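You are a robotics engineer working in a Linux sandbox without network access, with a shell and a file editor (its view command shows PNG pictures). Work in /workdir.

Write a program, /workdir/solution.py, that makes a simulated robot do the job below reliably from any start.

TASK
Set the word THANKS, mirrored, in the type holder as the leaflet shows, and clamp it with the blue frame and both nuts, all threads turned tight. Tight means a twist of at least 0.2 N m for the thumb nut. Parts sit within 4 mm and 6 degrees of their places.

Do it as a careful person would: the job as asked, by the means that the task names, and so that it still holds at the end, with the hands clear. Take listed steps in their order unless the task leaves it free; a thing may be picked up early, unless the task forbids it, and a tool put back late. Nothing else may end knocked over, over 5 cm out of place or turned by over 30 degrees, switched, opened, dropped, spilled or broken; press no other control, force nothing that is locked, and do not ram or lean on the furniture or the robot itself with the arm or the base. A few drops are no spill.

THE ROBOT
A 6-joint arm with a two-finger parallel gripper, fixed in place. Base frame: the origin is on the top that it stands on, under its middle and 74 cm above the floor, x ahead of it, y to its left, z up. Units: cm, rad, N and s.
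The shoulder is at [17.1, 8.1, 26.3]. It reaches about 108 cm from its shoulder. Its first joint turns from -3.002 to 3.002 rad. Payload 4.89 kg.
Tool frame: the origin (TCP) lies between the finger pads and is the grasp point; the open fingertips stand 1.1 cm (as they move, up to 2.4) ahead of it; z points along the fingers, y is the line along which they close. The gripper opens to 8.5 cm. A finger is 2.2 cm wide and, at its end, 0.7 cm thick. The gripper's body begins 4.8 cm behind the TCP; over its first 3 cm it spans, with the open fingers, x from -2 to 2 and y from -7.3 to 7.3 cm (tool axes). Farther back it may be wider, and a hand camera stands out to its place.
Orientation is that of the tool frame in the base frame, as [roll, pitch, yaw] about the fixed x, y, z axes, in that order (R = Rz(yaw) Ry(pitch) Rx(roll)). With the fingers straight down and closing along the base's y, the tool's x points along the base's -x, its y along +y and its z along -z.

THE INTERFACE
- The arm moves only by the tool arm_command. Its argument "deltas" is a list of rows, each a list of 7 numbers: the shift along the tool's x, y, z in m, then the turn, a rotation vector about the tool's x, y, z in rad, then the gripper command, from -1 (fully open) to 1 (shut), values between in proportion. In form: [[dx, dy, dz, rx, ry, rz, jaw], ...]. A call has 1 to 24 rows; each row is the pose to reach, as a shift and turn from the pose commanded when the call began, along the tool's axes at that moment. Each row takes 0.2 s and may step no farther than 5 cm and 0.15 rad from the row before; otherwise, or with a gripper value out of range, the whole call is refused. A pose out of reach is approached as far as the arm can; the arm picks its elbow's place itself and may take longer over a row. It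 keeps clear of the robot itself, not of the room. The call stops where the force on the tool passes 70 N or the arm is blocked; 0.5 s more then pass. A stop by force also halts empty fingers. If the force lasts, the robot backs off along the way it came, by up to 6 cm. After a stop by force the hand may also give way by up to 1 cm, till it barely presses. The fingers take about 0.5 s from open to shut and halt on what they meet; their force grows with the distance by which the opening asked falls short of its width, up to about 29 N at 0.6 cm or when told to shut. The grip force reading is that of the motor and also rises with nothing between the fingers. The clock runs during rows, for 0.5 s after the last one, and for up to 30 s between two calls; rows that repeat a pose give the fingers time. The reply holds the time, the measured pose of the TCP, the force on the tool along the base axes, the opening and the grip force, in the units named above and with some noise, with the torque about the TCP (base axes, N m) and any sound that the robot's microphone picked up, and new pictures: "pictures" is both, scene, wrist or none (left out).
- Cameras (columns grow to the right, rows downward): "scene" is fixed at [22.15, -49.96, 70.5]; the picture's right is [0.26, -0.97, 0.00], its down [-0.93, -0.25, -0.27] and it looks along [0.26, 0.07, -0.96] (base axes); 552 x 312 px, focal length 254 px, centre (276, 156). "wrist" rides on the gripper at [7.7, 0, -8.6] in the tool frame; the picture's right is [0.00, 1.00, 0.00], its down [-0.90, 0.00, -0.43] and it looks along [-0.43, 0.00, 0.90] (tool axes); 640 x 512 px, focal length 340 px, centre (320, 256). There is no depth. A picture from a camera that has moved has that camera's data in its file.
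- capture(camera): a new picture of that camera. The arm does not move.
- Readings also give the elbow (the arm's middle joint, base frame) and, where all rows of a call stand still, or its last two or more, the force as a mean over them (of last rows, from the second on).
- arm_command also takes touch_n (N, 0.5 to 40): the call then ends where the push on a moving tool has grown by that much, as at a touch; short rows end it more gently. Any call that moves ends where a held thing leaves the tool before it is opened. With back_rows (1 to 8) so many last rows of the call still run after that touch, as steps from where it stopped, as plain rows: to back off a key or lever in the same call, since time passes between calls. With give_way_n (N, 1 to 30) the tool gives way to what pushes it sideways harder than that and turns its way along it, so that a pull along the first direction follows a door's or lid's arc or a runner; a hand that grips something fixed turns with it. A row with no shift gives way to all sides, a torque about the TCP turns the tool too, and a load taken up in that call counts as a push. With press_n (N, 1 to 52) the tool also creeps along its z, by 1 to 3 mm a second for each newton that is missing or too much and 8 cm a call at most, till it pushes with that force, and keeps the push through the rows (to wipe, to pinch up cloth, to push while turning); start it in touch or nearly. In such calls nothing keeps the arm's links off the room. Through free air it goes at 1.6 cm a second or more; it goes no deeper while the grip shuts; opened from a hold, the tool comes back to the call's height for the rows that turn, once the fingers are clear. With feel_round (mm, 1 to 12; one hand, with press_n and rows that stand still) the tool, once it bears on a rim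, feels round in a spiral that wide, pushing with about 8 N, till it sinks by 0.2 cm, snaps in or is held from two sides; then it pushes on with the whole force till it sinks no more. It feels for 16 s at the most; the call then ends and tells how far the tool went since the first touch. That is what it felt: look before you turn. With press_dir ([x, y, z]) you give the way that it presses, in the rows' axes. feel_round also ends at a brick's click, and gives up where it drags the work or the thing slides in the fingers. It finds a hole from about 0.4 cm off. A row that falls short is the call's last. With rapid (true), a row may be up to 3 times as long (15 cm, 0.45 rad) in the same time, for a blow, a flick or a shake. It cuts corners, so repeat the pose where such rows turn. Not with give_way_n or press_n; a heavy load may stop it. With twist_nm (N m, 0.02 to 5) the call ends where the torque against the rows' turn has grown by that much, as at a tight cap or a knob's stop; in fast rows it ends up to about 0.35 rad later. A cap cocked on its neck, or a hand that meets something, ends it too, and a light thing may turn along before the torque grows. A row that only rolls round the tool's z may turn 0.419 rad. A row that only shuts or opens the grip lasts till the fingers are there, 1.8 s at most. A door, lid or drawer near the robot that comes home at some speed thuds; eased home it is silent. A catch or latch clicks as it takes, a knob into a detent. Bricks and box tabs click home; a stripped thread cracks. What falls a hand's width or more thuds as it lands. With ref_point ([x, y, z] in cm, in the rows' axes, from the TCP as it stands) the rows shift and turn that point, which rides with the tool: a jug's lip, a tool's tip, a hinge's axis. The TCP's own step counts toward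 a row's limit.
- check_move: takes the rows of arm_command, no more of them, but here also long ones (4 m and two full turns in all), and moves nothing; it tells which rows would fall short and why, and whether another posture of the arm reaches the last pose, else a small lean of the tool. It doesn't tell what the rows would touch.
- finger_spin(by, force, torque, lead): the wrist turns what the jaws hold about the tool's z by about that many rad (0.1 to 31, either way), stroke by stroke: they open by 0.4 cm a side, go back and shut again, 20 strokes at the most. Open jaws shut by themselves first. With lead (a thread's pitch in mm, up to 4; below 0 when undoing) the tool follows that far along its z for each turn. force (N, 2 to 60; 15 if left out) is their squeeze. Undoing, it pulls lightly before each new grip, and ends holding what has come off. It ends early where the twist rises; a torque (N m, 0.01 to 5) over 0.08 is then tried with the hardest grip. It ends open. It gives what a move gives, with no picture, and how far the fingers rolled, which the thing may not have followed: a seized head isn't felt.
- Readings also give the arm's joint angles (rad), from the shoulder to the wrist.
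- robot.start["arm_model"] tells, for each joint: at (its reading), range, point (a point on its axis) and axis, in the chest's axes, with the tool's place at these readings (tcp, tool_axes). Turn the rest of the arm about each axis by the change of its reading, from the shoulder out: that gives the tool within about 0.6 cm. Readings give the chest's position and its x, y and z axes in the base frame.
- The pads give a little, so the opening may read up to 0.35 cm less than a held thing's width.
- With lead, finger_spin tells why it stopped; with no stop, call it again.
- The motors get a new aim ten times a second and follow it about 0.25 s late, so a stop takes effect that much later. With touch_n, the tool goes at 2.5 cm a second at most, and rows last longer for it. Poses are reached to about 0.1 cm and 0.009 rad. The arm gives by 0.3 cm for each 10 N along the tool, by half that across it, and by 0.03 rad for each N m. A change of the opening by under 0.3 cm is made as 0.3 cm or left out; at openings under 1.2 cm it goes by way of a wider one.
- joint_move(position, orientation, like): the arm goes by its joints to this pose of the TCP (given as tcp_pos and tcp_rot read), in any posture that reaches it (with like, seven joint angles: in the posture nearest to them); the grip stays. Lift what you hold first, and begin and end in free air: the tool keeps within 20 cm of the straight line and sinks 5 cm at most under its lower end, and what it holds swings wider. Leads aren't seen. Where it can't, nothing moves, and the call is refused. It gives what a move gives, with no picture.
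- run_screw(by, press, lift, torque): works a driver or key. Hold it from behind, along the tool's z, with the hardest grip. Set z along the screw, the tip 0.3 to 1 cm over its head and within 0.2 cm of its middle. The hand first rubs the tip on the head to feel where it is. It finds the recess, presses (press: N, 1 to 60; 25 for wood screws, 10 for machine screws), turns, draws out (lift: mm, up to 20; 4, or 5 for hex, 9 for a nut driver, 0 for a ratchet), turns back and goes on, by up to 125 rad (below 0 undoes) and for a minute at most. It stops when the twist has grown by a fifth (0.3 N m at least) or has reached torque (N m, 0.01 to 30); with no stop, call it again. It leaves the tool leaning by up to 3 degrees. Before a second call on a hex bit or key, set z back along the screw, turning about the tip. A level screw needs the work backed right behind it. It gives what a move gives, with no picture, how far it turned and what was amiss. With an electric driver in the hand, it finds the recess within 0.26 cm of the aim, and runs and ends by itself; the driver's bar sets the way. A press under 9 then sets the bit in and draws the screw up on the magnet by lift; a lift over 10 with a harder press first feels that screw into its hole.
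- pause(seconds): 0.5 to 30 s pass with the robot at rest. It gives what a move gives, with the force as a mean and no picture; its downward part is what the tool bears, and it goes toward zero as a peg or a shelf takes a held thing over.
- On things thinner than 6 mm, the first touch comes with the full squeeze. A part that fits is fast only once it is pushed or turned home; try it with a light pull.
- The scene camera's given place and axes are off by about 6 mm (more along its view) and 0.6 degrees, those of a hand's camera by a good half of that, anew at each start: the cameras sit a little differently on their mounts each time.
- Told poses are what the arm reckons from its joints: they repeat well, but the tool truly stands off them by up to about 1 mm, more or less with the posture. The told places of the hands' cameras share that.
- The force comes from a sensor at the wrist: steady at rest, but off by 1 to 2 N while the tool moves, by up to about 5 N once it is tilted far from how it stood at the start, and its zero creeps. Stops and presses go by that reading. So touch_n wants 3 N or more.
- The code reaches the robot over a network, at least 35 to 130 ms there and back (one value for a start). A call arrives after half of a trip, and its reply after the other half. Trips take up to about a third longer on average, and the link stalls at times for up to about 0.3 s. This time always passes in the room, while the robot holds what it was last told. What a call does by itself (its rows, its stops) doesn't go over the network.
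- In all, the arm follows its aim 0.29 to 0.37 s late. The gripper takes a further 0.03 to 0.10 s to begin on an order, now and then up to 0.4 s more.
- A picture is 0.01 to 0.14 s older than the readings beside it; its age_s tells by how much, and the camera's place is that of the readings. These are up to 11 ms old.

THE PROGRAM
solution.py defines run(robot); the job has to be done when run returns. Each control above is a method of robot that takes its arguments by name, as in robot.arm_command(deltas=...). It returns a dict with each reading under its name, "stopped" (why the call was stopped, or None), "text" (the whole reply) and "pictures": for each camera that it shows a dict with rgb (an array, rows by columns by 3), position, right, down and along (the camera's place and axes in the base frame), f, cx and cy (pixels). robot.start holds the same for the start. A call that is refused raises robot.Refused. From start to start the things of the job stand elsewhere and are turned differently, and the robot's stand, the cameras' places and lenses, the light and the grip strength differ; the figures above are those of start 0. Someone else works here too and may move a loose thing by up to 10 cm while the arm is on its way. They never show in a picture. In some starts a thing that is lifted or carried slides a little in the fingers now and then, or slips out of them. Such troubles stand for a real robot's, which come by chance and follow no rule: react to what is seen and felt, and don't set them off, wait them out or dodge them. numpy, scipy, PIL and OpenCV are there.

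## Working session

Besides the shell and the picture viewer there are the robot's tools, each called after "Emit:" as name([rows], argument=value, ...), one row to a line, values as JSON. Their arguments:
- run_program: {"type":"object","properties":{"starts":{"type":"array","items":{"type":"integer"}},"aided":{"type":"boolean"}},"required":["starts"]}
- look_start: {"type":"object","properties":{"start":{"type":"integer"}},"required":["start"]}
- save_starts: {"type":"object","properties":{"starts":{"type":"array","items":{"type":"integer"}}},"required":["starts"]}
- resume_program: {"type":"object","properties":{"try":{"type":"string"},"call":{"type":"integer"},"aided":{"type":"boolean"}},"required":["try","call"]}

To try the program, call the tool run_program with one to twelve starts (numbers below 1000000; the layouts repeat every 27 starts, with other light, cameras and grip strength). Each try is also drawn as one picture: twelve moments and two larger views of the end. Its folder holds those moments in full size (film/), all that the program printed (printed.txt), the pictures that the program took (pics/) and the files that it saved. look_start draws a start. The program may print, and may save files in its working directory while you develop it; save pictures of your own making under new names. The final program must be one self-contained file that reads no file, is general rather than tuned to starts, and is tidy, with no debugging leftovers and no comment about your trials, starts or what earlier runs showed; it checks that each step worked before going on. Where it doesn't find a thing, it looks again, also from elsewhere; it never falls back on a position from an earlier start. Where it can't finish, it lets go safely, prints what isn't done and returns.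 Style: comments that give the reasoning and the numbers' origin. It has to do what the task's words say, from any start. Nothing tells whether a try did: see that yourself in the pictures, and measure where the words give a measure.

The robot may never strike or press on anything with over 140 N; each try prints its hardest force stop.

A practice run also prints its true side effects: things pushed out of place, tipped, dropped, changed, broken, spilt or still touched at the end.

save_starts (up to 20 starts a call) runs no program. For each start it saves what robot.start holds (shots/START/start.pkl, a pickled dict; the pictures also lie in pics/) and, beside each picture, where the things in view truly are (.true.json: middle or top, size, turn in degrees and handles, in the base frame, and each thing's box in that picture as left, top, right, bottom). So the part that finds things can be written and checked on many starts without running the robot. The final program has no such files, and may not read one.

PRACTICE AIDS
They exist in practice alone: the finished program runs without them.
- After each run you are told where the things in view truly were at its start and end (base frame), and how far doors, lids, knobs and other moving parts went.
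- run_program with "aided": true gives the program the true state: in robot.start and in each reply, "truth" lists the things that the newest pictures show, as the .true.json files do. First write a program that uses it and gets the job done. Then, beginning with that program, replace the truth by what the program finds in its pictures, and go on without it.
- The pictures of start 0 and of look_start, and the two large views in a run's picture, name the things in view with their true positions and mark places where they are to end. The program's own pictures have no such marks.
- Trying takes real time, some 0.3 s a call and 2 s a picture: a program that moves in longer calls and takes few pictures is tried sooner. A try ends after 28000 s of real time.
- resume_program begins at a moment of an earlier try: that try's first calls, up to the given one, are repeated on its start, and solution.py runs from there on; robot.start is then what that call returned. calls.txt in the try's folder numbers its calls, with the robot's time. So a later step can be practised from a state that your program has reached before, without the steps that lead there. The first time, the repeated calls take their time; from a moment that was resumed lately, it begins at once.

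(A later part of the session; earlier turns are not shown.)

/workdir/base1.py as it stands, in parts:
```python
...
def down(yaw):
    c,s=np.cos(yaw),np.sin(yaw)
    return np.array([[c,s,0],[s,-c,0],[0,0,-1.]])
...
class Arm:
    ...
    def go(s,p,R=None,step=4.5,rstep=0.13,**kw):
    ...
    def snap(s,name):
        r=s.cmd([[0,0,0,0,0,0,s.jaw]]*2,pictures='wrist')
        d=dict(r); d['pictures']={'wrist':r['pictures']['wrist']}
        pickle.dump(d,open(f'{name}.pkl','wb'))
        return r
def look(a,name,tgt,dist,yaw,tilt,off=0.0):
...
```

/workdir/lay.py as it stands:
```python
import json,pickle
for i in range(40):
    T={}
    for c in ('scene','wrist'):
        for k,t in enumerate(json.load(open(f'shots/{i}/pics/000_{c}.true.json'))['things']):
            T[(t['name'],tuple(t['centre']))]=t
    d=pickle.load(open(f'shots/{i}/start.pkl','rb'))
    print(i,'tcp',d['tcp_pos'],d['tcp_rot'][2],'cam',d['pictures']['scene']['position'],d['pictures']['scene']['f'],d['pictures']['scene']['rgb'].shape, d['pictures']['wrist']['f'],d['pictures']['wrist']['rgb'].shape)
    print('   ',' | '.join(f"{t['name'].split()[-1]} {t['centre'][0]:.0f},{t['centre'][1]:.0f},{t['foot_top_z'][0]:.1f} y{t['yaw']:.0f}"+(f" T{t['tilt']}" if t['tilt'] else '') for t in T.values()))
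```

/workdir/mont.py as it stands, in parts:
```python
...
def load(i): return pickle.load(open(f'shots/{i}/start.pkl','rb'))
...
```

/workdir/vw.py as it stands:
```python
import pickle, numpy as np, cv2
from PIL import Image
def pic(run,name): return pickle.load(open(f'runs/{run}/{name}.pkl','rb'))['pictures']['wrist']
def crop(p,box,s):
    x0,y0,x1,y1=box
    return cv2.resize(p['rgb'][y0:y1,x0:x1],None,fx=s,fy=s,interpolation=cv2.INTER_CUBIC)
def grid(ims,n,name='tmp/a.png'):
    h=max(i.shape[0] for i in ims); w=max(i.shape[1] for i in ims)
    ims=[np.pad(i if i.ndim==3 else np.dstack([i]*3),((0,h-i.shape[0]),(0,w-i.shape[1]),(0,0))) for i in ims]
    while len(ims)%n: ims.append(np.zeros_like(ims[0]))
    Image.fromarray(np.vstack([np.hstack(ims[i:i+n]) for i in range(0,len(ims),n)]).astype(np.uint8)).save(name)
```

```bash
cd /workdir; python3 - <<'E'
from vw import *
r='006_start13'
def g(a): return (255*(a/255.)**0.75).astype(np.uint8)
grid([g(crop(pic(r,n),(60,20,580,300),1.5)) for n in ['h0','h2','h4','h5','h6','h7']],2)
grid([g(crop(pic(r,n),(0,0,640,512),0.8)) for n in ['g8.5','g4.0','g2.1','g0','ped','ped2']],3,'tmp/b.png')
E
```

```text
(no output)
```

View /workdir/tmp/a.png

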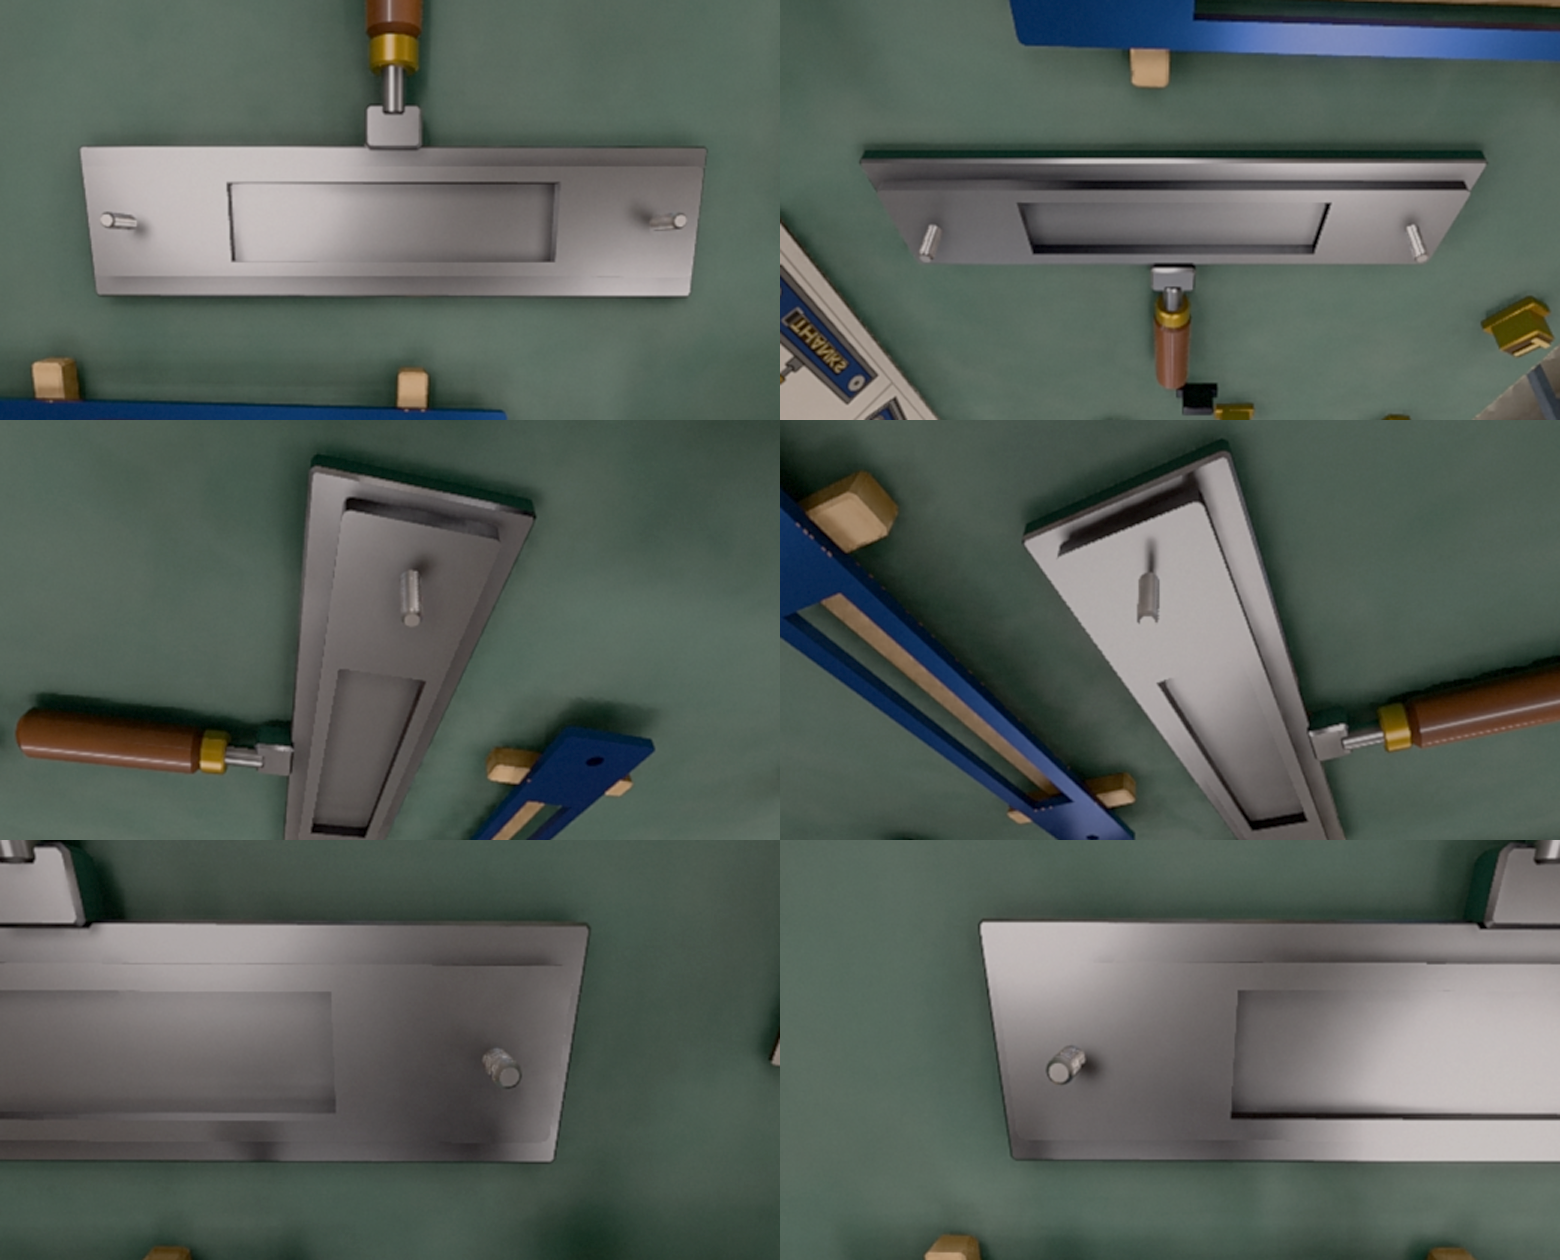

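View /workdir/tmp/b.png

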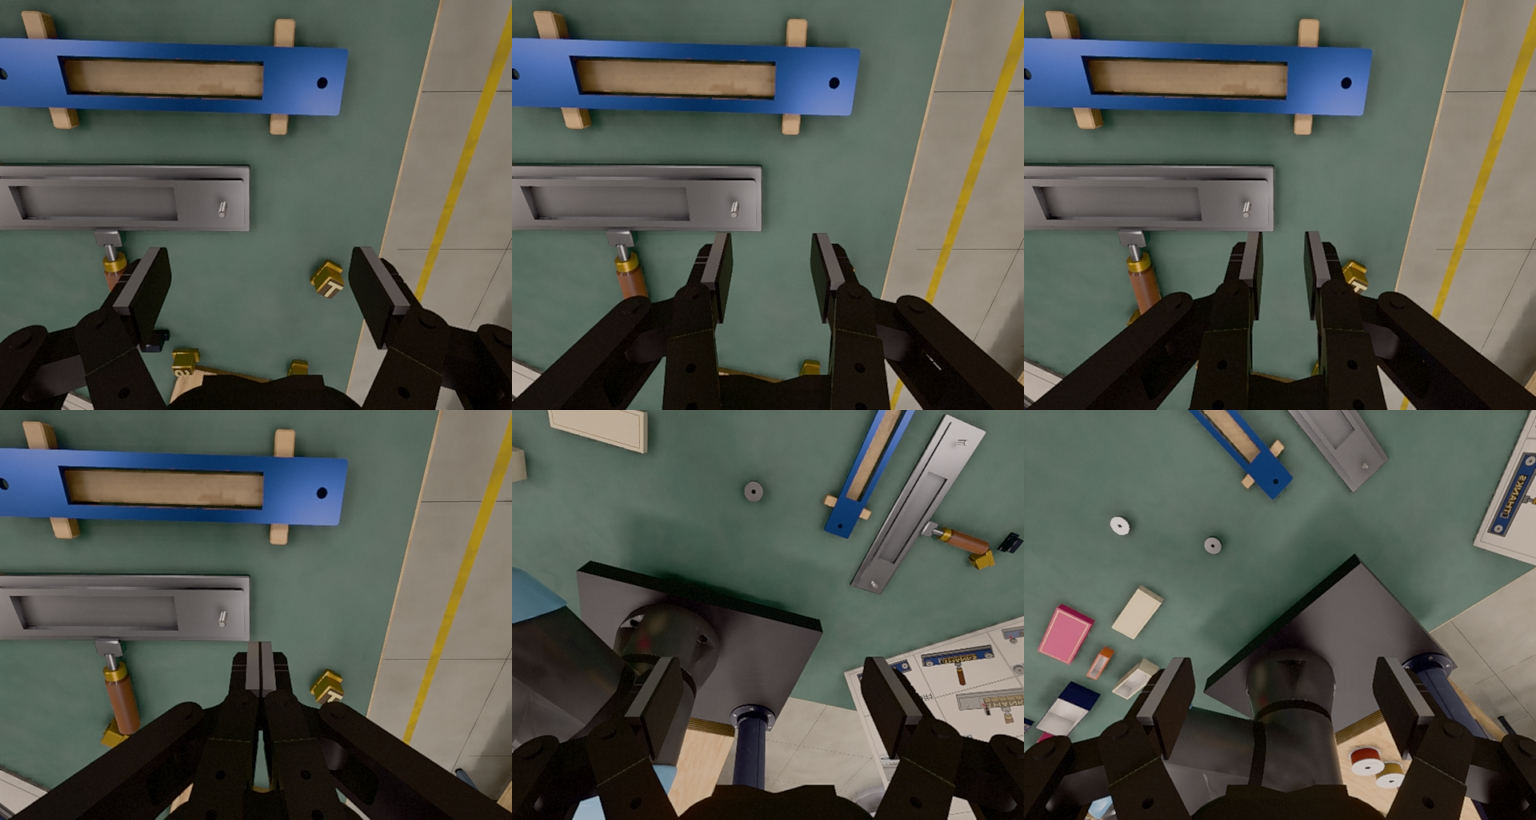

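```bash
cd /workdir; cat > fit0.py <<'E'
import numpy as np, cv2, pickle
from scipy.spatial.transform import Rotation as Rot
from scipy.optimize import least_squares
from scipy.ndimage import gaussian_filter1d
def rv(v): return Rot.from_rotvec(v).as_matrix()
CAM_T=np.arctan2(0.4307,0.9025)
MR=np.array([[0,-np.cos(CAM_T),-np.sin(CAM_T)],[1,0,0],[0,-np.sin(CAM_T),np.cos(CAM_T)]]); MP=np.array([7.68,0,-8.62])
class View:
    def __init__(s,f,usetcp=False):
        d=pickle.load(open(f,'rb')); p=d['pictures']['wrist']; s.d=d
        s.rgb=p['rgb']; s.img=p['rgb'].astype(np.float32); s.f=p['f']; s.c=np.array([p['cx'],p['cy']])-0.5
        s.R0=np.column_stack([p['right'],p['down'],p['along']]); s.C0=np.array(p['position'])
        u,_,vt=np.linalg.svd(s.R0); s.R0=u@vt
        if usetcp:
            R=Rot.from_euler('xyz',d['tcp_rot']).as_matrix(); s.R0=R@MR; s.C0=np.array(d['tcp_pos'])+R@MP
        s.set(np.zeros(6))
    def set(s,m): s.R=s.R0@rv(m[3:6]); s.C=s.C0+s.R0@m[:3]; s.fs=1+(m[6] if len(m)>6 else 0); s.k=m[7] if len(m)>7 else 0
    def proj(s,P):
        q=(P-s.C)@s.R; n=q[...,:2]/q[...,2:]
        return s.c+s.f*s.fs*n*(1+s.k*(n**2).sum(-1,keepdims=True))
    def ray(s,uv):
        uv=np.array(uv,float); return np.concatenate([(uv-s.c)/s.f,np.ones(uv.shape[:-1]+(1,))],-1)@s.R.T
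    def onz(s,uv,z):
        r=s.ray(uv); return s.C+r*((z-s.C[2])/r[...,2:])
def rect(hx,hy,z,nx,ny,m=0.25):
    P=[];T=[]
    for sg in (1,-1):
        for x in np.linspace(-hx+m,hx-m,nx): P.append([x,sg*hy,z]); T.append([-sg,0,0])
        for y in np.linspace(-hy+m,hy-m,ny): P.append([sg*hx,y,z]); T.append([0,sg,0])
    return np.array(P),np.array(T,float)
def circ(x,y,r,z,n):
    a=np.arange(n)*2*np.pi/n
    return np.c_[x+r*np.cos(a),y+r*np.sin(a),z+0*a],np.c_[-np.sin(a),np.cos(a),0*a]
def hidden(P,C,boxes):
    d=C-P; h=np.zeros(len(P),bool); d=np.where(abs(d)<1e-9,1e-9,d)
    for lo,hi in boxes:
        t0=(np.array(lo)+0.004-P)/d; t1=(np.array(hi)-0.004-P)/d
        a=np.minimum(t0,t1).max(1); b=np.maximum(t0,t1).min(1)
        h|=(a<b)&(b>0)&(a<1)
    return h
def measure(v,P,T,rng):
    uv=v.proj(P); t=v.proj(P+0.01*T)-uv; t/=np.linalg.norm(t,axis=1,keepdims=True); n=np.c_[-t[:,1],t[:,0]]
    s=np.arange(-rng-2,rng+2.01,0.5); prof=0
    for k in (-1.5,0,1.5):
        q=(uv[:,None]+s[None,:,None]*n[:,None]+k*t[:,None]).astype(np.float32)
        prof=prof+cv2.remap(v.img,q[...,0],q[...,1],cv2.INTER_CUBIC,borderMode=cv2.BORDER_REPLICATE)/3
    g=np.linalg.norm(gaussian_filter1d(prof,1.2,axis=1,order=1,mode='nearest'),axis=2)*2
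    pk=(g[:,1:-1]>=g[:,:-2])&(g[:,1:-1]>g[:,2:])
    sc=g[:,1:-1]*pk*np.exp(-0.5*(s[1:-1]/(0.7*rng))**2)
    i=sc.argmax(1)+1; r=np.arange(len(P))
    a,b,c=g[r,i-1],g[r,i],g[r,i+1]
    off=s[i]+0.5*0.5*(a-c)/np.minimum(a-2*b+c,-1e-6)
    good=(b>3)&(sc.max(1)>0)&(abs(off)<rng)&(uv[:,0]>5)&(uv[:,0]<635)&(uv[:,1]>5)&(uv[:,1]<280)
    return uv+off[:,None]*n,n,b,good
def frame_model(d):
    parts=[rect(d['fx'],d['fy'],d['ft'],60,10),rect(d['fx0'],d['fy0'],0,60,10),rect(d['wx'],d['wy'],d['ft'],36,6),rect(d['wx'],d['wy'],0,36,6),circ(d['hx'],0,d['hr'],d['ft'],12),circ(-d['hx'],0,d['hr'],d['ft'],12)]
    fx,fy,wx,wy,t=min(d['fx'],d['fx0']),min(d['fy'],d['fy0']),d['wx'],d['wy'],d['ft']
    boxes=[([-fx,wy,0],[fx,fy,t]),([-fx,-fy,0],[fx,-wy,t]),([wx,-fy,0],[fx,fy,t]),([-fx,-fy,0],[-wx,fy,t])]
    return parts,boxes
def holder_model(d):
    parts=[rect(d['bx'],d['by'],d['bz'],60,14),rect(d['ux'],d['uy'],d['uz'],60,10),rect(d['ux'],d['uy'],d['bz'],60,10),rect(d['px'],d['py'],d['uz'],36,8),rect(d['px'],d['py'],d['pz'],36,8),circ(d['sx'],0,d['sr'],d['sz'],12),circ(-d['sx'],0,d['sr'],d['sz'],12)]
    fx,fy,wx,wy,t=d['ux'],d['uy'],d['px'],d['py'],d['uz']
    boxes=[([-fx,wy,0],[fx,fy,t]),([-fx,-fy,0],[fx,-wy,t]),([wx,-fy,0],[fx,fy,t]),([-fx,-fy,0],[-wx,fy,t])]
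    return parts,boxes
def cat(parts): return np.vstack([p[0] for p in parts]),np.vstack([p[1] for p in parts]),np.concatenate([[i]*len(p[0]) for i,p in enumerate(parts)])
def draw(v,P,good=None,s=2,box=(0,0,640,320)):
    x0,y0,x1,y1=box
    im=cv2.resize((255*(v.rgb[y0:y1,x0:x1]/255.)**0.75).astype(np.uint8),None,fx=s,fy=s,interpolation=cv2.INTER_CUBIC)
    for u in (v.proj(P)-[x0,y0]+0.5)*s-0.5:
        if abs(u).max()<1e4: cv2.circle(im,(int(u[0]*16),int(u[1]*16)),8,(255,0,0),-1,cv2.LINE_AA,4)
    return im
E
cat > cal0.py <<'E'
from fit0 import *
from vw import grid
import sys,os
r='runs/006_start13'
usetcp=len(sys.argv)>1
FV=[View(f'{r}/f{i}.pkl',usetcp) for i in range(8)]; HV=[View(f'{r}/h{i}.pkl',usetcp) for i in range(10) if i!=8]
D=dict(fx=11.8,fy=2.0,fx0=11.8,fy0=2.0,ft=0.5,wx=6.5,wy=1.12,hx=10.3,hr=0.37,bx=12.45,by=2.95,bz=0.8,ux=11.9,uy=2.2,uz=1.3,px=6.5,py=1.55,pz=0.8,sx=10.3,sr=0.25,sz=3.2)
keys=list(D)
x=np.r_[np.zeros(8),38.8,-20.3,1.2,np.radians(178),31.7,-29.65,np.radians(180),[D[k] for k in keys]]
def setup(x):
    d=dict(zip(keys,x[15:])); 
    for v in FV+HV: v.set(x[:8])
    return [(frame_model(d),rv([0,0,x[11]]),x[8:11],FV),(holder_model(d),rv([0,0,x[14]]),np.array([x[12],x[13],x[10]-1.2]),HV)]
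x0=x.copy()
for it,rng in enumerate([14,10,7,5,4,3,3,2,2,2]):
    obs=[]
    for j,((parts,boxes),R,p,VS) in enumerate(setup(x)):
        P,T,g=cat(parts)
        for v in VS:
            vis=~hidden(P,R.T@(v.C-p),boxes)
            if rng>4: vis&=np.isin(g,[0,2] if j==0 else [0])
            q,n,b,good=measure(v,P@R.T+p,T@R.T,rng); k=np.where(good&vis)[0]
            obs.append((j,v,k,q[k],n[k],np.minimum(b[k]/12,1),g[k]))
    sig=np.r_[[0.5]*3,[0.01]*3,1e-5 if it<7 else 0.01,1e-5 if it<7 else 0.01,[5]*7,[0.002 if it<4 else 0.1]*len(keys)]
    def res(x,raw=False):
        S=setup(x); W=[cat(m[0])[0]@R.T+p for m,R,p,_ in S]
        out=[((v.proj(W[j][k])-q)*n).sum(1)*(1 if raw else w) for j,v,k,q,n,w,g in obs]
        return out if raw else np.r_[np.concatenate(out),(x-x0)/sig*0.3]
    x=least_squares(res,x,loss='soft_l1' if rng>4 else 'cauchy',f_scale=0.4,x_scale=sig.clip(max=0.1),max_nfev=12).x
    print(it,np.round(x[:15],4),np.median(abs(res(x))))
print({k:round(float(v),3) for k,v in zip(keys,x[15:])})
for o,e in zip(obs,res(x,True)): print(o[0],len(e),np.round(np.median(abs(e)),2),[round(float(np.median(abs(e[o[6]==g]))),2) for g in np.unique(o[6])])
ims=[]
for j,((parts,boxes),R,p,VS) in enumerate(setup(x)):
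    P,T,g=cat(parts)
    for v in (VS[2:4] if j==0 else [VS[i] for i in (0,2,4,6)]): ims.append(draw(v,(P@R.T+p)[~hidden(P,R.T@(v.C-p),boxes)],s=1.5,box=(50,0,590,300)))
grid(ims,2)
np.save('tmp/cal13.npy',x)
E
time python3 cal0.py; python3 cal0.py t | tail -20
```

```text
0 [-1.48800e-01 -8.34000e-02 -7.03100e-01 -8.90000e-03 -1.20000e-03
  1.10000e-03 -0.00000e+00 -0.00000e+00  3.89043e+01 -2.02423e+01
  1.07020e+00  3.11160e+00  3.17981e+01 -2.96564e+01  3.13570e+00] 0.5273681842643074
1 [-1.39800e-01 -1.09400e-01 -7.15900e-01 -1.01000e-02 -1.90000e-03
  2.30000e-03  0.00000e+00  0.00000e+00  3.89046e+01 -2.02397e+01
  1.10260e+00  3.11040e+00  3.17954e+01 -2.96632e+01  3.13480e+00] 0.3774737995164592
2 [-1.39600e-01 -1.00900e-01 -7.25800e-01 -9.80000e-03 -2.00000e-03
  2.50000e-03  0.00000e+00  0.00000e+00  3.89042e+01 -2.02405e+01
  1.11380e+00  3.11020e+00  3.17953e+01 -2.96638e+01  3.13470e+00] 0.3407177926081503
3 [-1.39000e-01 -9.57000e-02 -7.36300e-01 -9.80000e-03 -2.10000e-03
  2.60000e-03  0.00000e+00  0.00000e+00  3.89038e+01 -2.02355e+01
  1.12670e+00  3.11020e+00  3.17942e+01 -2.96652e+01  3.13470e+00] 0.2798050052983484
4 [-1.66000e-01 -5.34000e-02 -8.19000e-01 -8.90000e-03 -1.50000e-03
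  3.40000e-03 -0.00000e+00  0.00000e+00  3.89034e+01 -2.02322e+01
  1.21610e+00  3.10990e+00  3.17891e+01 -2.96660e+01  3.13470e+00] 0.28069267483786775
5 [-1.65800e-01 -4.97000e-02 -8.25900e-01 -8.80000e-03 -1.50000e-03
  3.60000e-03 -0.00000e+00  0.00000e+00  3.89028e+01 -2.02324e+01
  1.21860e+00  3.10970e+00  3.17898e+01 -2.96658e+01  3.13460e+00] 0.26924907228535916
6 [-1.65700e-01 -5.01000e-02 -8.26300e-01 -8.80000e-03 -1.50000e-03
  3.60000e-03 -0.00000e+00  0.00000e+00  3.89028e+01 -2.02323e+01
  1.21990e+00  3.10970e+00  3.17899e+01 -2.96658e+01  3.13460e+00] 0.2696451309587171
7 [-1.76300e-01 -5.59000e-02 -8.07100e-01 -9.40000e-03 -1.10000e-03
  3.80000e-03 -2.80000e-03  1.50000e-03  3.89023e+01 -2.02334e+01
  1.19960e+00  3.10960e+00  3.17893e+01 -2.96652e+01  3.13460e+00] 0.256573675276205
8 [-1.77100e-01 -5.61000e-02 -8.06600e-01 -9.40000e-03 -1.00000e-03
  3.80000e-03 -2.90000e-03  1.60000e-03  3.89023e+01 -2.02334e+01
  1.19710e+00  3.10960e+00  3.17894e+01 -2.96652e+01  3.13460e+00] 0.2555960126034791
9 [-1.77200e-01 -5.61000e-02 -8.06700e-01 -9.40000e-03 -1.00000e-03
  3.80000e-03 -2.90000e-03  1.60000e-03  3.89024e+01 -2.02335e+01
  1.19690e+00  3.10970e+00  3.17894e+01 -2.96653e+01  3.13460e+00] 0.25617313269416087
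{'fx': 11.882, 'fy': 2.022, 'fx0': 11.8, 'fy0': 2.007, 'ft': 0.435, 'wx': 6.567, 'wy': 1.163, 'hx': 10.471, 'hr': 0.337, 'bx': 12.48, 'by': 2.93, 'bz': 0.763, 'ux': 12.086, 'uy': 2.116, 'uz': 1.414, 'px': 6.534, 'py': 1.551, 'pz': 0.777, 'sx': 10.454, 'sr': 0.192, 'sz': 3.127}
0 348 0.37 [0.36, 0.35, 0.37, 0.65, 0.18, 0.67]
0 345 0.21 [0.13, 0.2, 0.4, 0.39, 0.18, 0.23]
0 335 0.3 [0.33, 0.11, 0.29, 0.34, 0.38, 0.57]
0 341 0.24 [0.21, 0.4, 0.22, 0.17, 0.23, 0.17]
0 262 0.18 [0.2, 0.13, 0.19]
0 285 0.21 [0.18, 0.32, 0.15, 0.08]
0 356 0.26 [0.21, 0.34, 0.26, 1.25, 0.23, 0.18]
0 356 0.19 [0.15, 0.18, 0.4, 0.28, 0.08, 0.14]
1 459 0.33 [0.16, 0.37, 0.29, 0.42, 0.35, 0.65]
1 445 0.22 [0.12, 0.26, 0.23, 0.52, 0.13, 0.24]
1 483 0.3 [0.17, 0.48, 0.16, 0.48, 0.05, 0.42, 1.06]
1 441 0.43 [0.26, 0.59, 0.22, 0.56, 0.47, 0.2, 0.26]
1 342 0.48 [0.47, 0.46, 0.85, 0.41, 0.44, 0.44]
1 316 0.21 [0.3, 0.1, 1.16, 0.25, 0.07, 0.4]
1 310 0.34 [0.35, 0.37, 0.66, 0.2, 0.21, 0.96]
1 267 0.24 [0.22, 0.26, 0.37, 0.14, 0.24, 0.49]
1 349 0.18 [0.18, 0.11, 0.15, 0.5]
  2.00000e-03  9.00000e-04 -1.30000e-03  3.88849e+01 -2.03314e+01
  1.26840e+00  3.11030e+00  3.17639e+01 -2.97746e+01  3.13570e+00] 0.20984572443304675
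{'fx': 11.875, 'fy': 2.02, 'fx0': 11.8, 'fy0': 2.003, 'ft': 0.434, 'wx': 6.566, 'wy': 1.162, 'hx': 10.461, 'hr': 0.336, 'bx': 12.464, 'by': 2.926, 'bz': 0.766, 'ux': 12.071, 'uy': 2.112, 'uz': 1.411, 'px': 6.526, 'py': 1.545, 'pz': 0.784, 'sx': 10.446, 'sr': 0.195, 'sz': 3.127}
0 341 0.23 [0.22, 0.22, 0.16, 0.91, 0.13, 0.41]
0 341 0.28 [0.2, 0.23, 0.49, 0.52, 0.31, 0.59]
0 335 0.19 [0.17, 0.28, 0.25, 0.16, 0.21, 0.09]
0 341 0.18 [0.15, 0.32, 0.18, 0.12, 0.3, 0.32]
0 262 0.2 [0.17, 0.28, 0.11]
0 285 0.27 [0.27, 0.32, 0.22, 0.29]
0 356 0.28 [0.23, 0.3, 0.3, 1.26, 0.16, 0.32]
0 356 0.18 [0.15, 0.17, 0.37, 0.33, 0.16, 0.11]
1 461 0.27 [0.35, 0.11, 0.24, 0.66, 0.24, 0.12]
1 445 0.22 [0.13, 0.24, 0.27, 0.44, 0.23, 0.24]
1 486 0.25 [0.17, 0.41, 0.17, 0.34, 0.04, 0.22, 0.69]
1 441 0.29 [0.22, 0.41, 0.25, 0.36, 0.27, 0.17, 0.44]
1 342 0.17 [0.34, 0.12, 0.28, 0.19, 0.07, 0.15]
1 312 0.14 [0.11, 0.09, 1.47, 0.22, 0.13, 0.09]
1 310 0.24 [0.15, 0.34, 0.62, 0.18, 0.1, 0.18]
1 268 0.18 [0.18, 0.33, 0.28, 0.17, 0.06, 0.26]
1 349 0.21 [0.22, 0.13, 0.19, 0.49]
real	0m7.138s
user	0m11.554s
sys	0m0.261s
```

View /workdir/tmp/a.png

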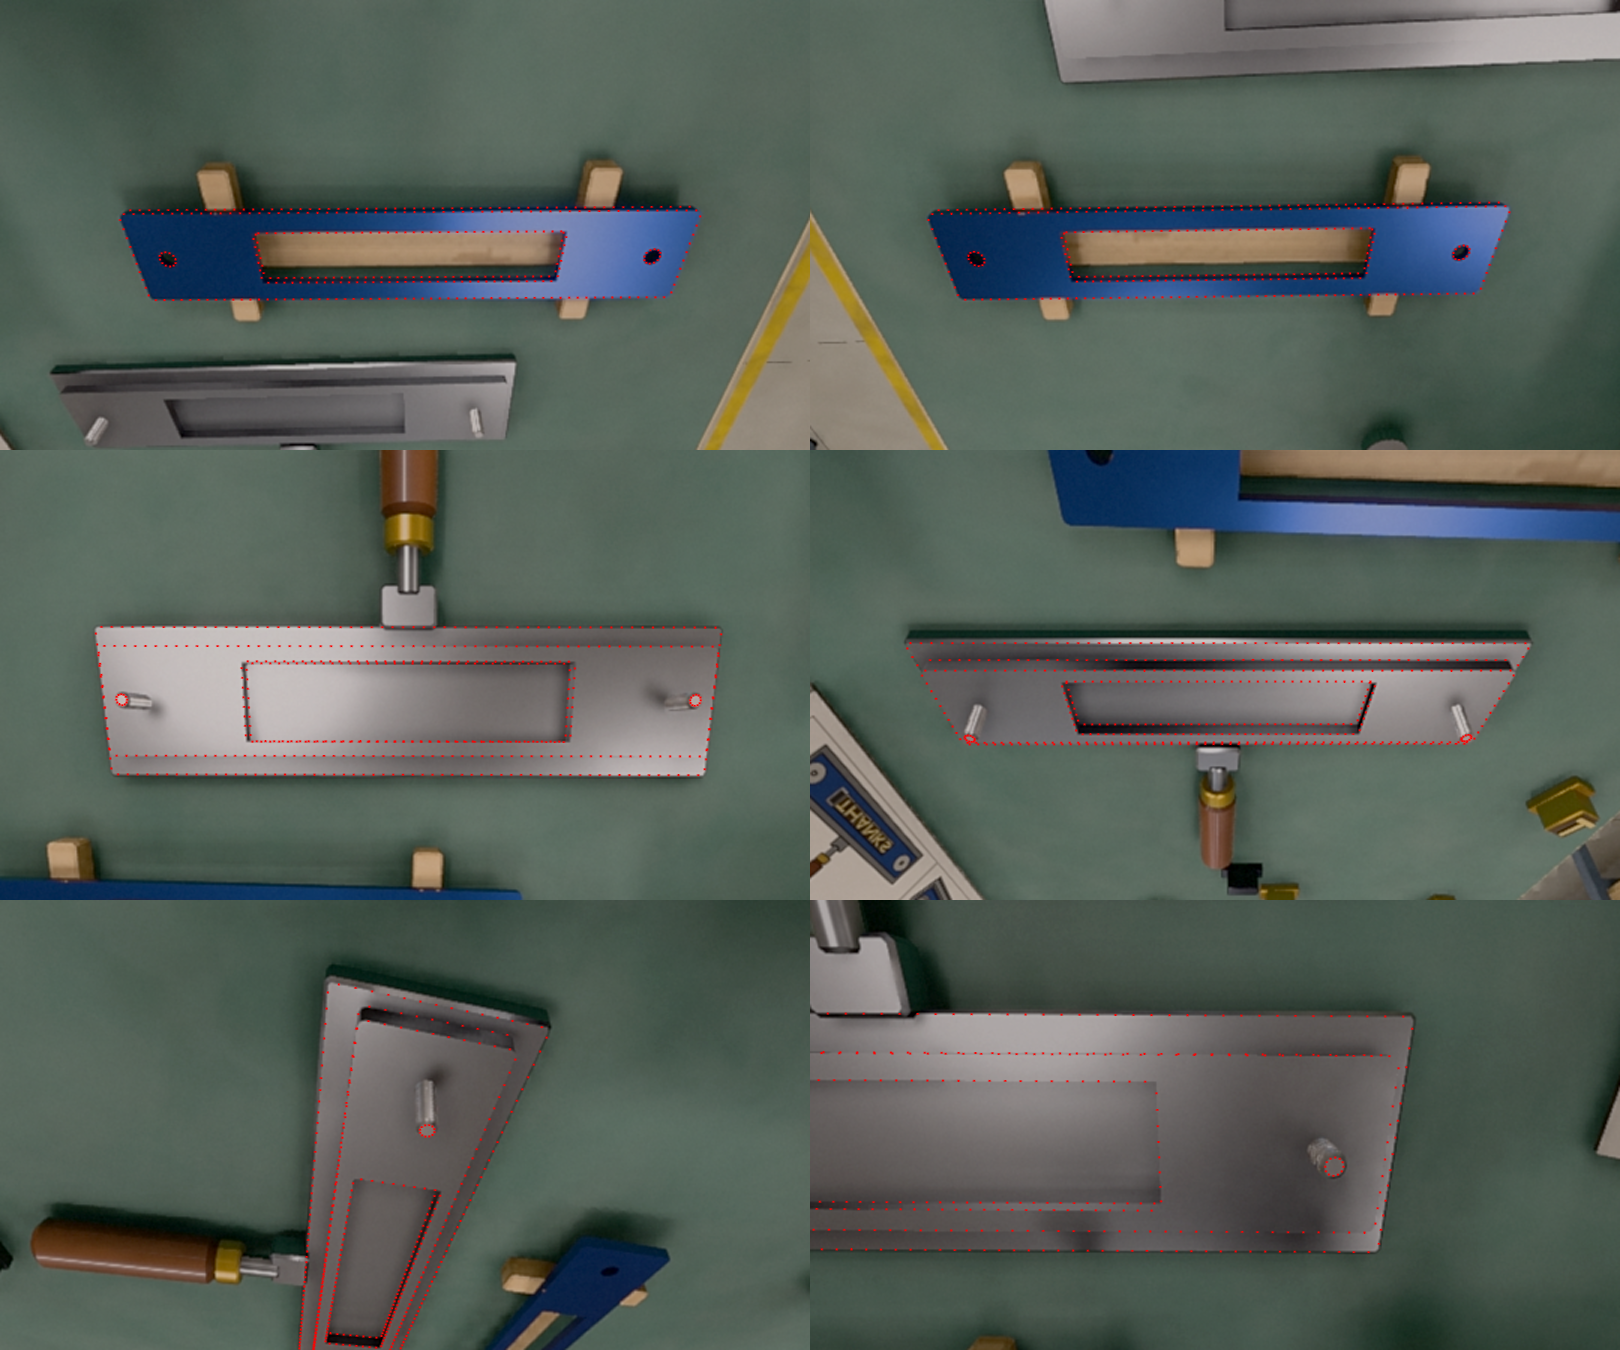

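```bash
cd /workdir; cat base1.py > solution.py; cat >> solution.py <<'E'
def run(robot):
    a=Arm(robot)
    a.go([a.p[0],a.p[1],34])
    a.go([36,-45,30],down(pi/2))
    r=a.snap('x')
    T={t['name'].split()[-1]:t for t in r['truth']}
    f=T['frame']; y=np.radians(f['yaw'])
    for i,(dy,tilt,dist) in enumerate([(pi/2,0.44,21),(-pi/2,0.44,21),(0.2,0.44,24),(pi-0.5,0.44,24),(pi/2,0.7,32),(0.9,0.2,24)]):
        look(a,f'f{i}',f['centre'],dist,y+dy,tilt,0.25)
    a.go([36,-60,20],down(pi/2))
    for k in ['a','h','e','l','spacer']:
      for rep in range(2):
        r=a.snap('x'); T.update({t['name'].split()[-1]:t for t in r['truth']})
        t=T[k]; y=np.radians(t['yaw']); c=np.array(t['centre']); c[2]=t['foot_top_z'][1]
        if rep==0: look(a,f'{k}_far',c,20,pi/2,0.44,0.2)
      for i,(dy,tilt,dist,off) in enumerate([(pi/2,0.44,12,0.44),(-pi/2,0.44,12,0.44),(pi/2,0.44,14,-0.05),(-pi/2,0.44,14,-0.05),(0,0.44,14,-0.05),(pi,0.44,14,-0.05)]):
            look(a,f'{k}_{i}',c,dist,y+dy,tilt,off)
E
python3 lay.py | sed -n '33,34p;49,50p'
```

```text
16 tcp [39.29, -46.04, 31.34] -3.142 cam [39.57 49.67 70.84] 170.9 (312, 552, 3) 340.1 (512, 640, 3)
    holder 26,-50,0.0 y-5 | s 41,-66,0.0 y-165 | k 43,-45,0.0 y-100 | n 45,-75,0.0 y-108 | a 36,-66,0.0 y8 | h 44,-81,0.0 y-30 | spacer 39,-73,0.8 y174 | frame 38,-31,1.2 y172 | nut 26,-15,0.0 y-48 | nut 45,-19,0.0 y-94 | rest 38,-31,0.0 y172
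24 tcp [-0.57, -56.03, 28.03] 3.141 cam [ 39.82 -49.95  70.51] 222.8 (312, 552, 3) 340.1 (512, 640, 3)
    holder 29,-49,0.0 y108 | k 42,-82,0.8 y174 | n 50,-64,0.0 y-147 | a 43,-69,0.8 y116 | h 44,-60,0.0 y25 | t 47,-51,0.0 y35 | spacer 22,-74,0.0 y3 | frame 33,-27,1.2 y176 | nut 37,-17,0.0 y53 | nut 42,-10,0.0 y-158 | leaflet 2,-52,0.0 y81 | l 29,-76,0.8 y90
```

Emit:
run_program(starts=[24], aided=true)

```text
start 24: the program ran to its end; ended at 302 s after 170 calls; force stops 0; side effects: none; picture: runs/007_start24/film.png
truly, at the start (base frame, cm): type holder middle [29.4, -48.9, 1.6], turned 108.0 degrees; brass letter k middle [42.5, -82.3, 2.1], turned 174.0 degrees; brass letter n middle [50.5, -64.5, 1.3], turned -147.0 degrees; brass letter a middle [43.2, -69.2, 2.1], turned 116.0 degrees; brass letter h middle [44.5, -60.1, 1.3], turned 25.0 degrees; brass letter t middle [47.0, -51.2, 1.3], turned 35.0 degrees; steel spacer middle [21.8, -73.6, 1.1], turned 3.0 degrees; clamp frame middle [33.1, -27.3, 1.5], turned 176.0 degrees; thumb nut middle [37.2, -17.2, 0.7], turned 53.0 degrees; thumb nut middle [41.8, -10.5, 0.7], turned -158.0 degrees; leaflet middle [2.3, -51.6, 13.3], turned 81.0 degrees; brass letter l middle [29.1, -75.5, 2.1], turned 90.0 degrees
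truly, at the end (base frame, cm): type holder middle [29.4, -48.9, 1.6], turned 108.0 degrees; brass letter k middle [42.5, -82.3, 2.1], turned 174.0 degrees; brass letter n middle [50.5, -64.5, 1.3], turned -147.0 degrees; brass letter a middle [43.2, -69.2, 2.1], turned 116.0 degrees; brass letter h middle [44.5, -60.1, 1.3], turned 25.0 degrees; brass letter t middle [47.0, -51.2, 1.3], turned 35.0 degrees; steel spacer middle [21.8, -73.6, 1.1], turned 3.0 degrees; clamp frame middle [33.1, -27.3, 1.5], turned 176.0 degrees; thumb nut middle [37.2, -17.2, 0.7], turned 53.0 degrees; thumb nut middle [41.8, -10.5, 0.7], turned -158.0 degrees; brass letter l middle [29.1, -75.5, 2.1], turned 90.0 degrees; type board middle [35.5, -75.5, 0.6], turned 90.0 degrees; brass letter e middle [41.9, -75.5, 2.1], turned 90.0 degrees; leaflet middle [2.3, -51.6, 13.3], turned 81.0 degrees
skip h_1
skip h_3
skip spacer_1
skip spacer_3
```

```bash
cd /workdir; cat > cal1.py <<'E'
from fit0 import *
import glob
D=dict(fx=11.875,fy=2.02,fx0=11.8,fy0=2.003,ft=0.434,wx=6.566,wy=1.162,hx=10.46,hr=0.336)
def calib(files):
    FV=[View(f,True) for f in files]
    t=[t for t in FV[0].d['truth'] if t['name']=='clamp frame'][0]
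    x=np.r_[np.zeros(6),t['centre'][:2],1.2,np.radians(t['yaw'])]; x0=x.copy()
    parts,boxes=frame_model(D); P,T,g=cat(parts)
    for rng in [14,10,7,5,4,3,2,2]:
        obs=[]; R=rv([0,0,x[9]]); p=x[6:9]
        for v in FV:
            v.set(x[:6]); vis=~hidden(P,R.T@(v.C-p),boxes)
            if rng>4: vis&=np.isin(g,[0,2])
            q,n,b,good=measure(v,P@R.T+p,T@R.T,rng); k=np.where(good&vis)[0]
            obs.append((v,k,q[k],n[k],np.minimum(b[k]/12,1)))
        sig=np.r_[[0.5]*3,[0.01]*3,[5]*4]
        def res(x):
            W=P@rv([0,0,x[9]]).T+x[6:9]
            for v in FV: v.set(x[:6])
            return np.r_[np.concatenate([((v.proj(W[k])-q)*n).sum(1)*w for v,k,q,n,w in obs]),(x-x0)/sig*0.3]
        x=least_squares(res,x,loss='soft_l1' if rng>4 else 'cauchy',f_scale=0.4,x_scale=sig.clip(max=0.1),max_nfev=12).x
    print(np.round(x,4),np.median(abs(res(x))),t['centre'],t['yaw'])
    return x
def rectify(v,c,R,z,hx,hy,res):
    xs=np.arange(-hx,hx,1/res)+0.5/res; ys=np.arange(hy,-hy,-1/res)-0.5/res
    X,Y=np.meshgrid(xs,ys); P=np.dstack([X,Y,0*X+z])@R.T+c
    uv=v.proj(P).astype(np.float32)
    return cv2.remap(v.rgb,uv[...,0],uv[...,1],cv2.INTER_CUBIC)
if __name__=='__main__':
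    from vw import grid
    import os
    ims=[]
    for r,ks in (('006_start13','sknt'),('007_start24','ahel')):
        x=calib(sorted(glob.glob(f'runs/{r}/f?.pkl'))); np.save(f'tmp/m_{r}.npy',x)
        for k in ks:
            v=View(f'runs/{r}/{k}_{1 if k=="n" else 0}.pkl',True); v.set(x[:6])
            t=[t for t in v.d['truth'] if t['name']=='brass letter '+k][0]
            c=np.array(t['centre']); c[2]=t['foot_top_z'][0]+x[8]-1.2
            im=rectify(v,c,rv([0,0,np.radians(t['yaw'])]),2.5,1.3,1.5,150)
            im=(255*(im/255.)**0.7).astype(np.uint8)
            for g in np.arange(-1.5,1.5,0.5):
                cv2.line(im,(int((g+1.3)*150),0),(int((g+1.3)*150),450),(0,255,255),1); cv2.line(im,(0,int((g+1.5)*150)),(400,int((g+1.5)*150)),(0,255,255),1)
            ims.append(im)
    grid(ims,4)
E
python3 cal1.py
```

```text
[-1.25300e-01 -2.45000e-02 -7.84800e-01 -7.00000e-03 -2.30000e-03
  2.00000e-04  3.88858e+01 -2.03320e+01  1.27250e+00  3.11200e+00] 0.21417274275684595 [38.8, -20.3, 1.5] 178.0
[-1.30000e-02 -2.38400e-01 -5.08000e-01  5.20000e-03  8.90000e-03
 -9.40000e-03  3.30498e+01 -2.72554e+01  1.19620e+00  3.07270e+00] 0.20473418256378312 [33.1, -27.3, 1.5] 176.0
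```

View /workdir/tmp/a.png

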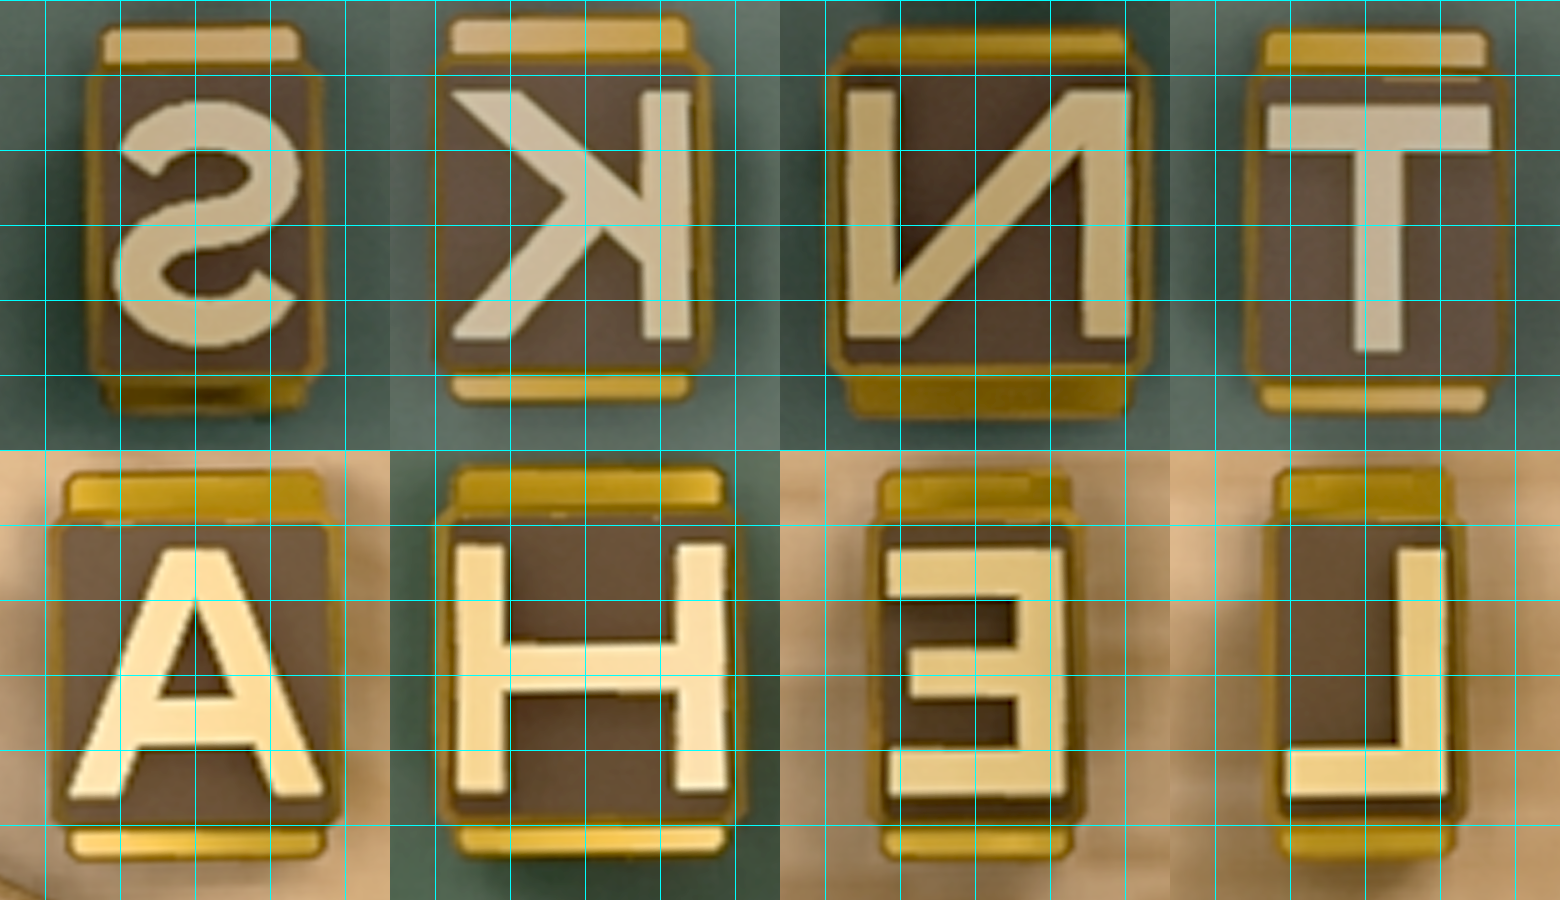

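```bash
cd /workdir; cat > gl.py <<'E'
from cal1 import *
for r,ks in (('006_start13','sknt'),('007_start24','ahel')):
    x=np.load(f'tmp/m_{r}.npy')
    for k in ks:
        v=View(f'runs/{r}/{k}_{1 if k=="n" else 0}.pkl',True); v.set(x[:6])
        t=[t for t in v.d['truth'] if t['name']=='brass letter '+k][0]
        c=np.array(t['centre']); c[2]=t['foot_top_z'][0]+x[8]-1.2
        res=400
        im=rectify(v,c,rv([0,0,np.radians(t['yaw'])]),2.5,1.3,1.0,res).astype(np.float32)
        g=cv2.GaussianBlur(im[...,2]+im[...,1],(0,0),2)
        core=g[100:-100,350:-350]; th=(np.percentile(core,97)+np.percentile(core,15))/2
        m=(g>th).astype(np.uint8); m=cv2.morphologyEx(m,cv2.MORPH_OPEN,np.ones((5,5)))
        n,lab,st,_=cv2.connectedComponentsWithStats(m)
        cnt=[(lab[200:-200,350:-350]==i).sum() for i in range(1,n)]
        m=(lab==1+np.argmax(cnt)).astype(np.uint8)
        cs,_=cv2.findContours(m,cv2.RETR_CCOMP,cv2.CHAIN_APPROX_NONE)
        a=cs[0][:,0]; cen=(a.min(0)+a.max(0))/2
        print(k,(a.max(0)-a.min(0)+1)/res)
        for cc in cs:
            p=(cv2.approxPolyDP(cc,4 if k=='s' else 14,True)[:,0]-cen)/res*[1,-1]
            print('  ',np.round(p*100).astype(int).tolist())
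E
python3 gl.py
```

```text
s [1.235  1.6275]
   [[-13, 81], [-19, 78], [-27, 78], [-46, 67], [-57, 53], [-57, 48], [-38, 34], [-34, 33], [-25, 43], [-14, 49], [-7, 50], [10, 50], [20, 46], [29, 38], [29, 30], [21, 22], [13, 18], [-26, 11], [-43, 2], [-55, -11], [-58, -17], [-61, -26], [-61, -40], [-54, -57], [-39, -71], [-24, -78], [-12, -81], [10, -81], [18, -78], [24, -78], [46, -66], [56, -53], [57, -48], [35, -33], [33, -33], [25, -43], [15, -49], [2, -51], [-11, -50], [-22, -46], [-30, -37], [-31, -31], [-24, -22], [-17, -19], [-5, -16], [23, -12], [39, -4], [56, 13], [59, 20], [62, 36], [59, 48], [49, 63], [40, 71], [18, 80], [11, 81]]
k [1.575 1.65 ]
   [[-78, 82], [-4, 12], [-78, -75], [-78, -81], [-42, -81], [21, -9], [47, -33], [49, -81], [77, -82], [78, 80], [47, 79], [45, 11], [-34, 81]]
n [1.89   1.6425]
   [[93, 80], [52, 80], [-63, -46], [-63, 78], [-92, 81], [-93, -80], [-53, -80], [62, 43], [64, -80], [92, -82]]
t [1.48  1.635]
   [[72, 81], [-73, 80], [-73, 53], [-16, 51], [-15, -81], [15, -79], [15, 50], [72, 52]]
a [1.6775 1.65  ]
   [[-20, 81], [-83, -81], [-52, -81], [-36, -48], [36, -46], [54, -80], [82, -80], [84, -74], [20, 80]]
   [[0, 48], [24, -17], [-25, -16]]
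h [1.7975 1.6475]
   [[88, 80], [58, 80], [55, 16], [-58, 14], [-60, 79], [-88, 81], [-88, -80], [-59, -80], [-58, -15], [55, -14], [56, -79], [88, -81]]
e [1.1825 1.6425]
   [[56, 81], [-58, 80], [-57, 50], [29, 50], [26, 15], [-44, 13], [-42, -16], [27, -16], [28, -51], [-55, -51], [-56, -81], [58, -80]]
l [1.0725 1.645 ]
   [[51, 81], [22, 79], [23, -49], [-51, -51], [-52, -81], [53, -79]]
```

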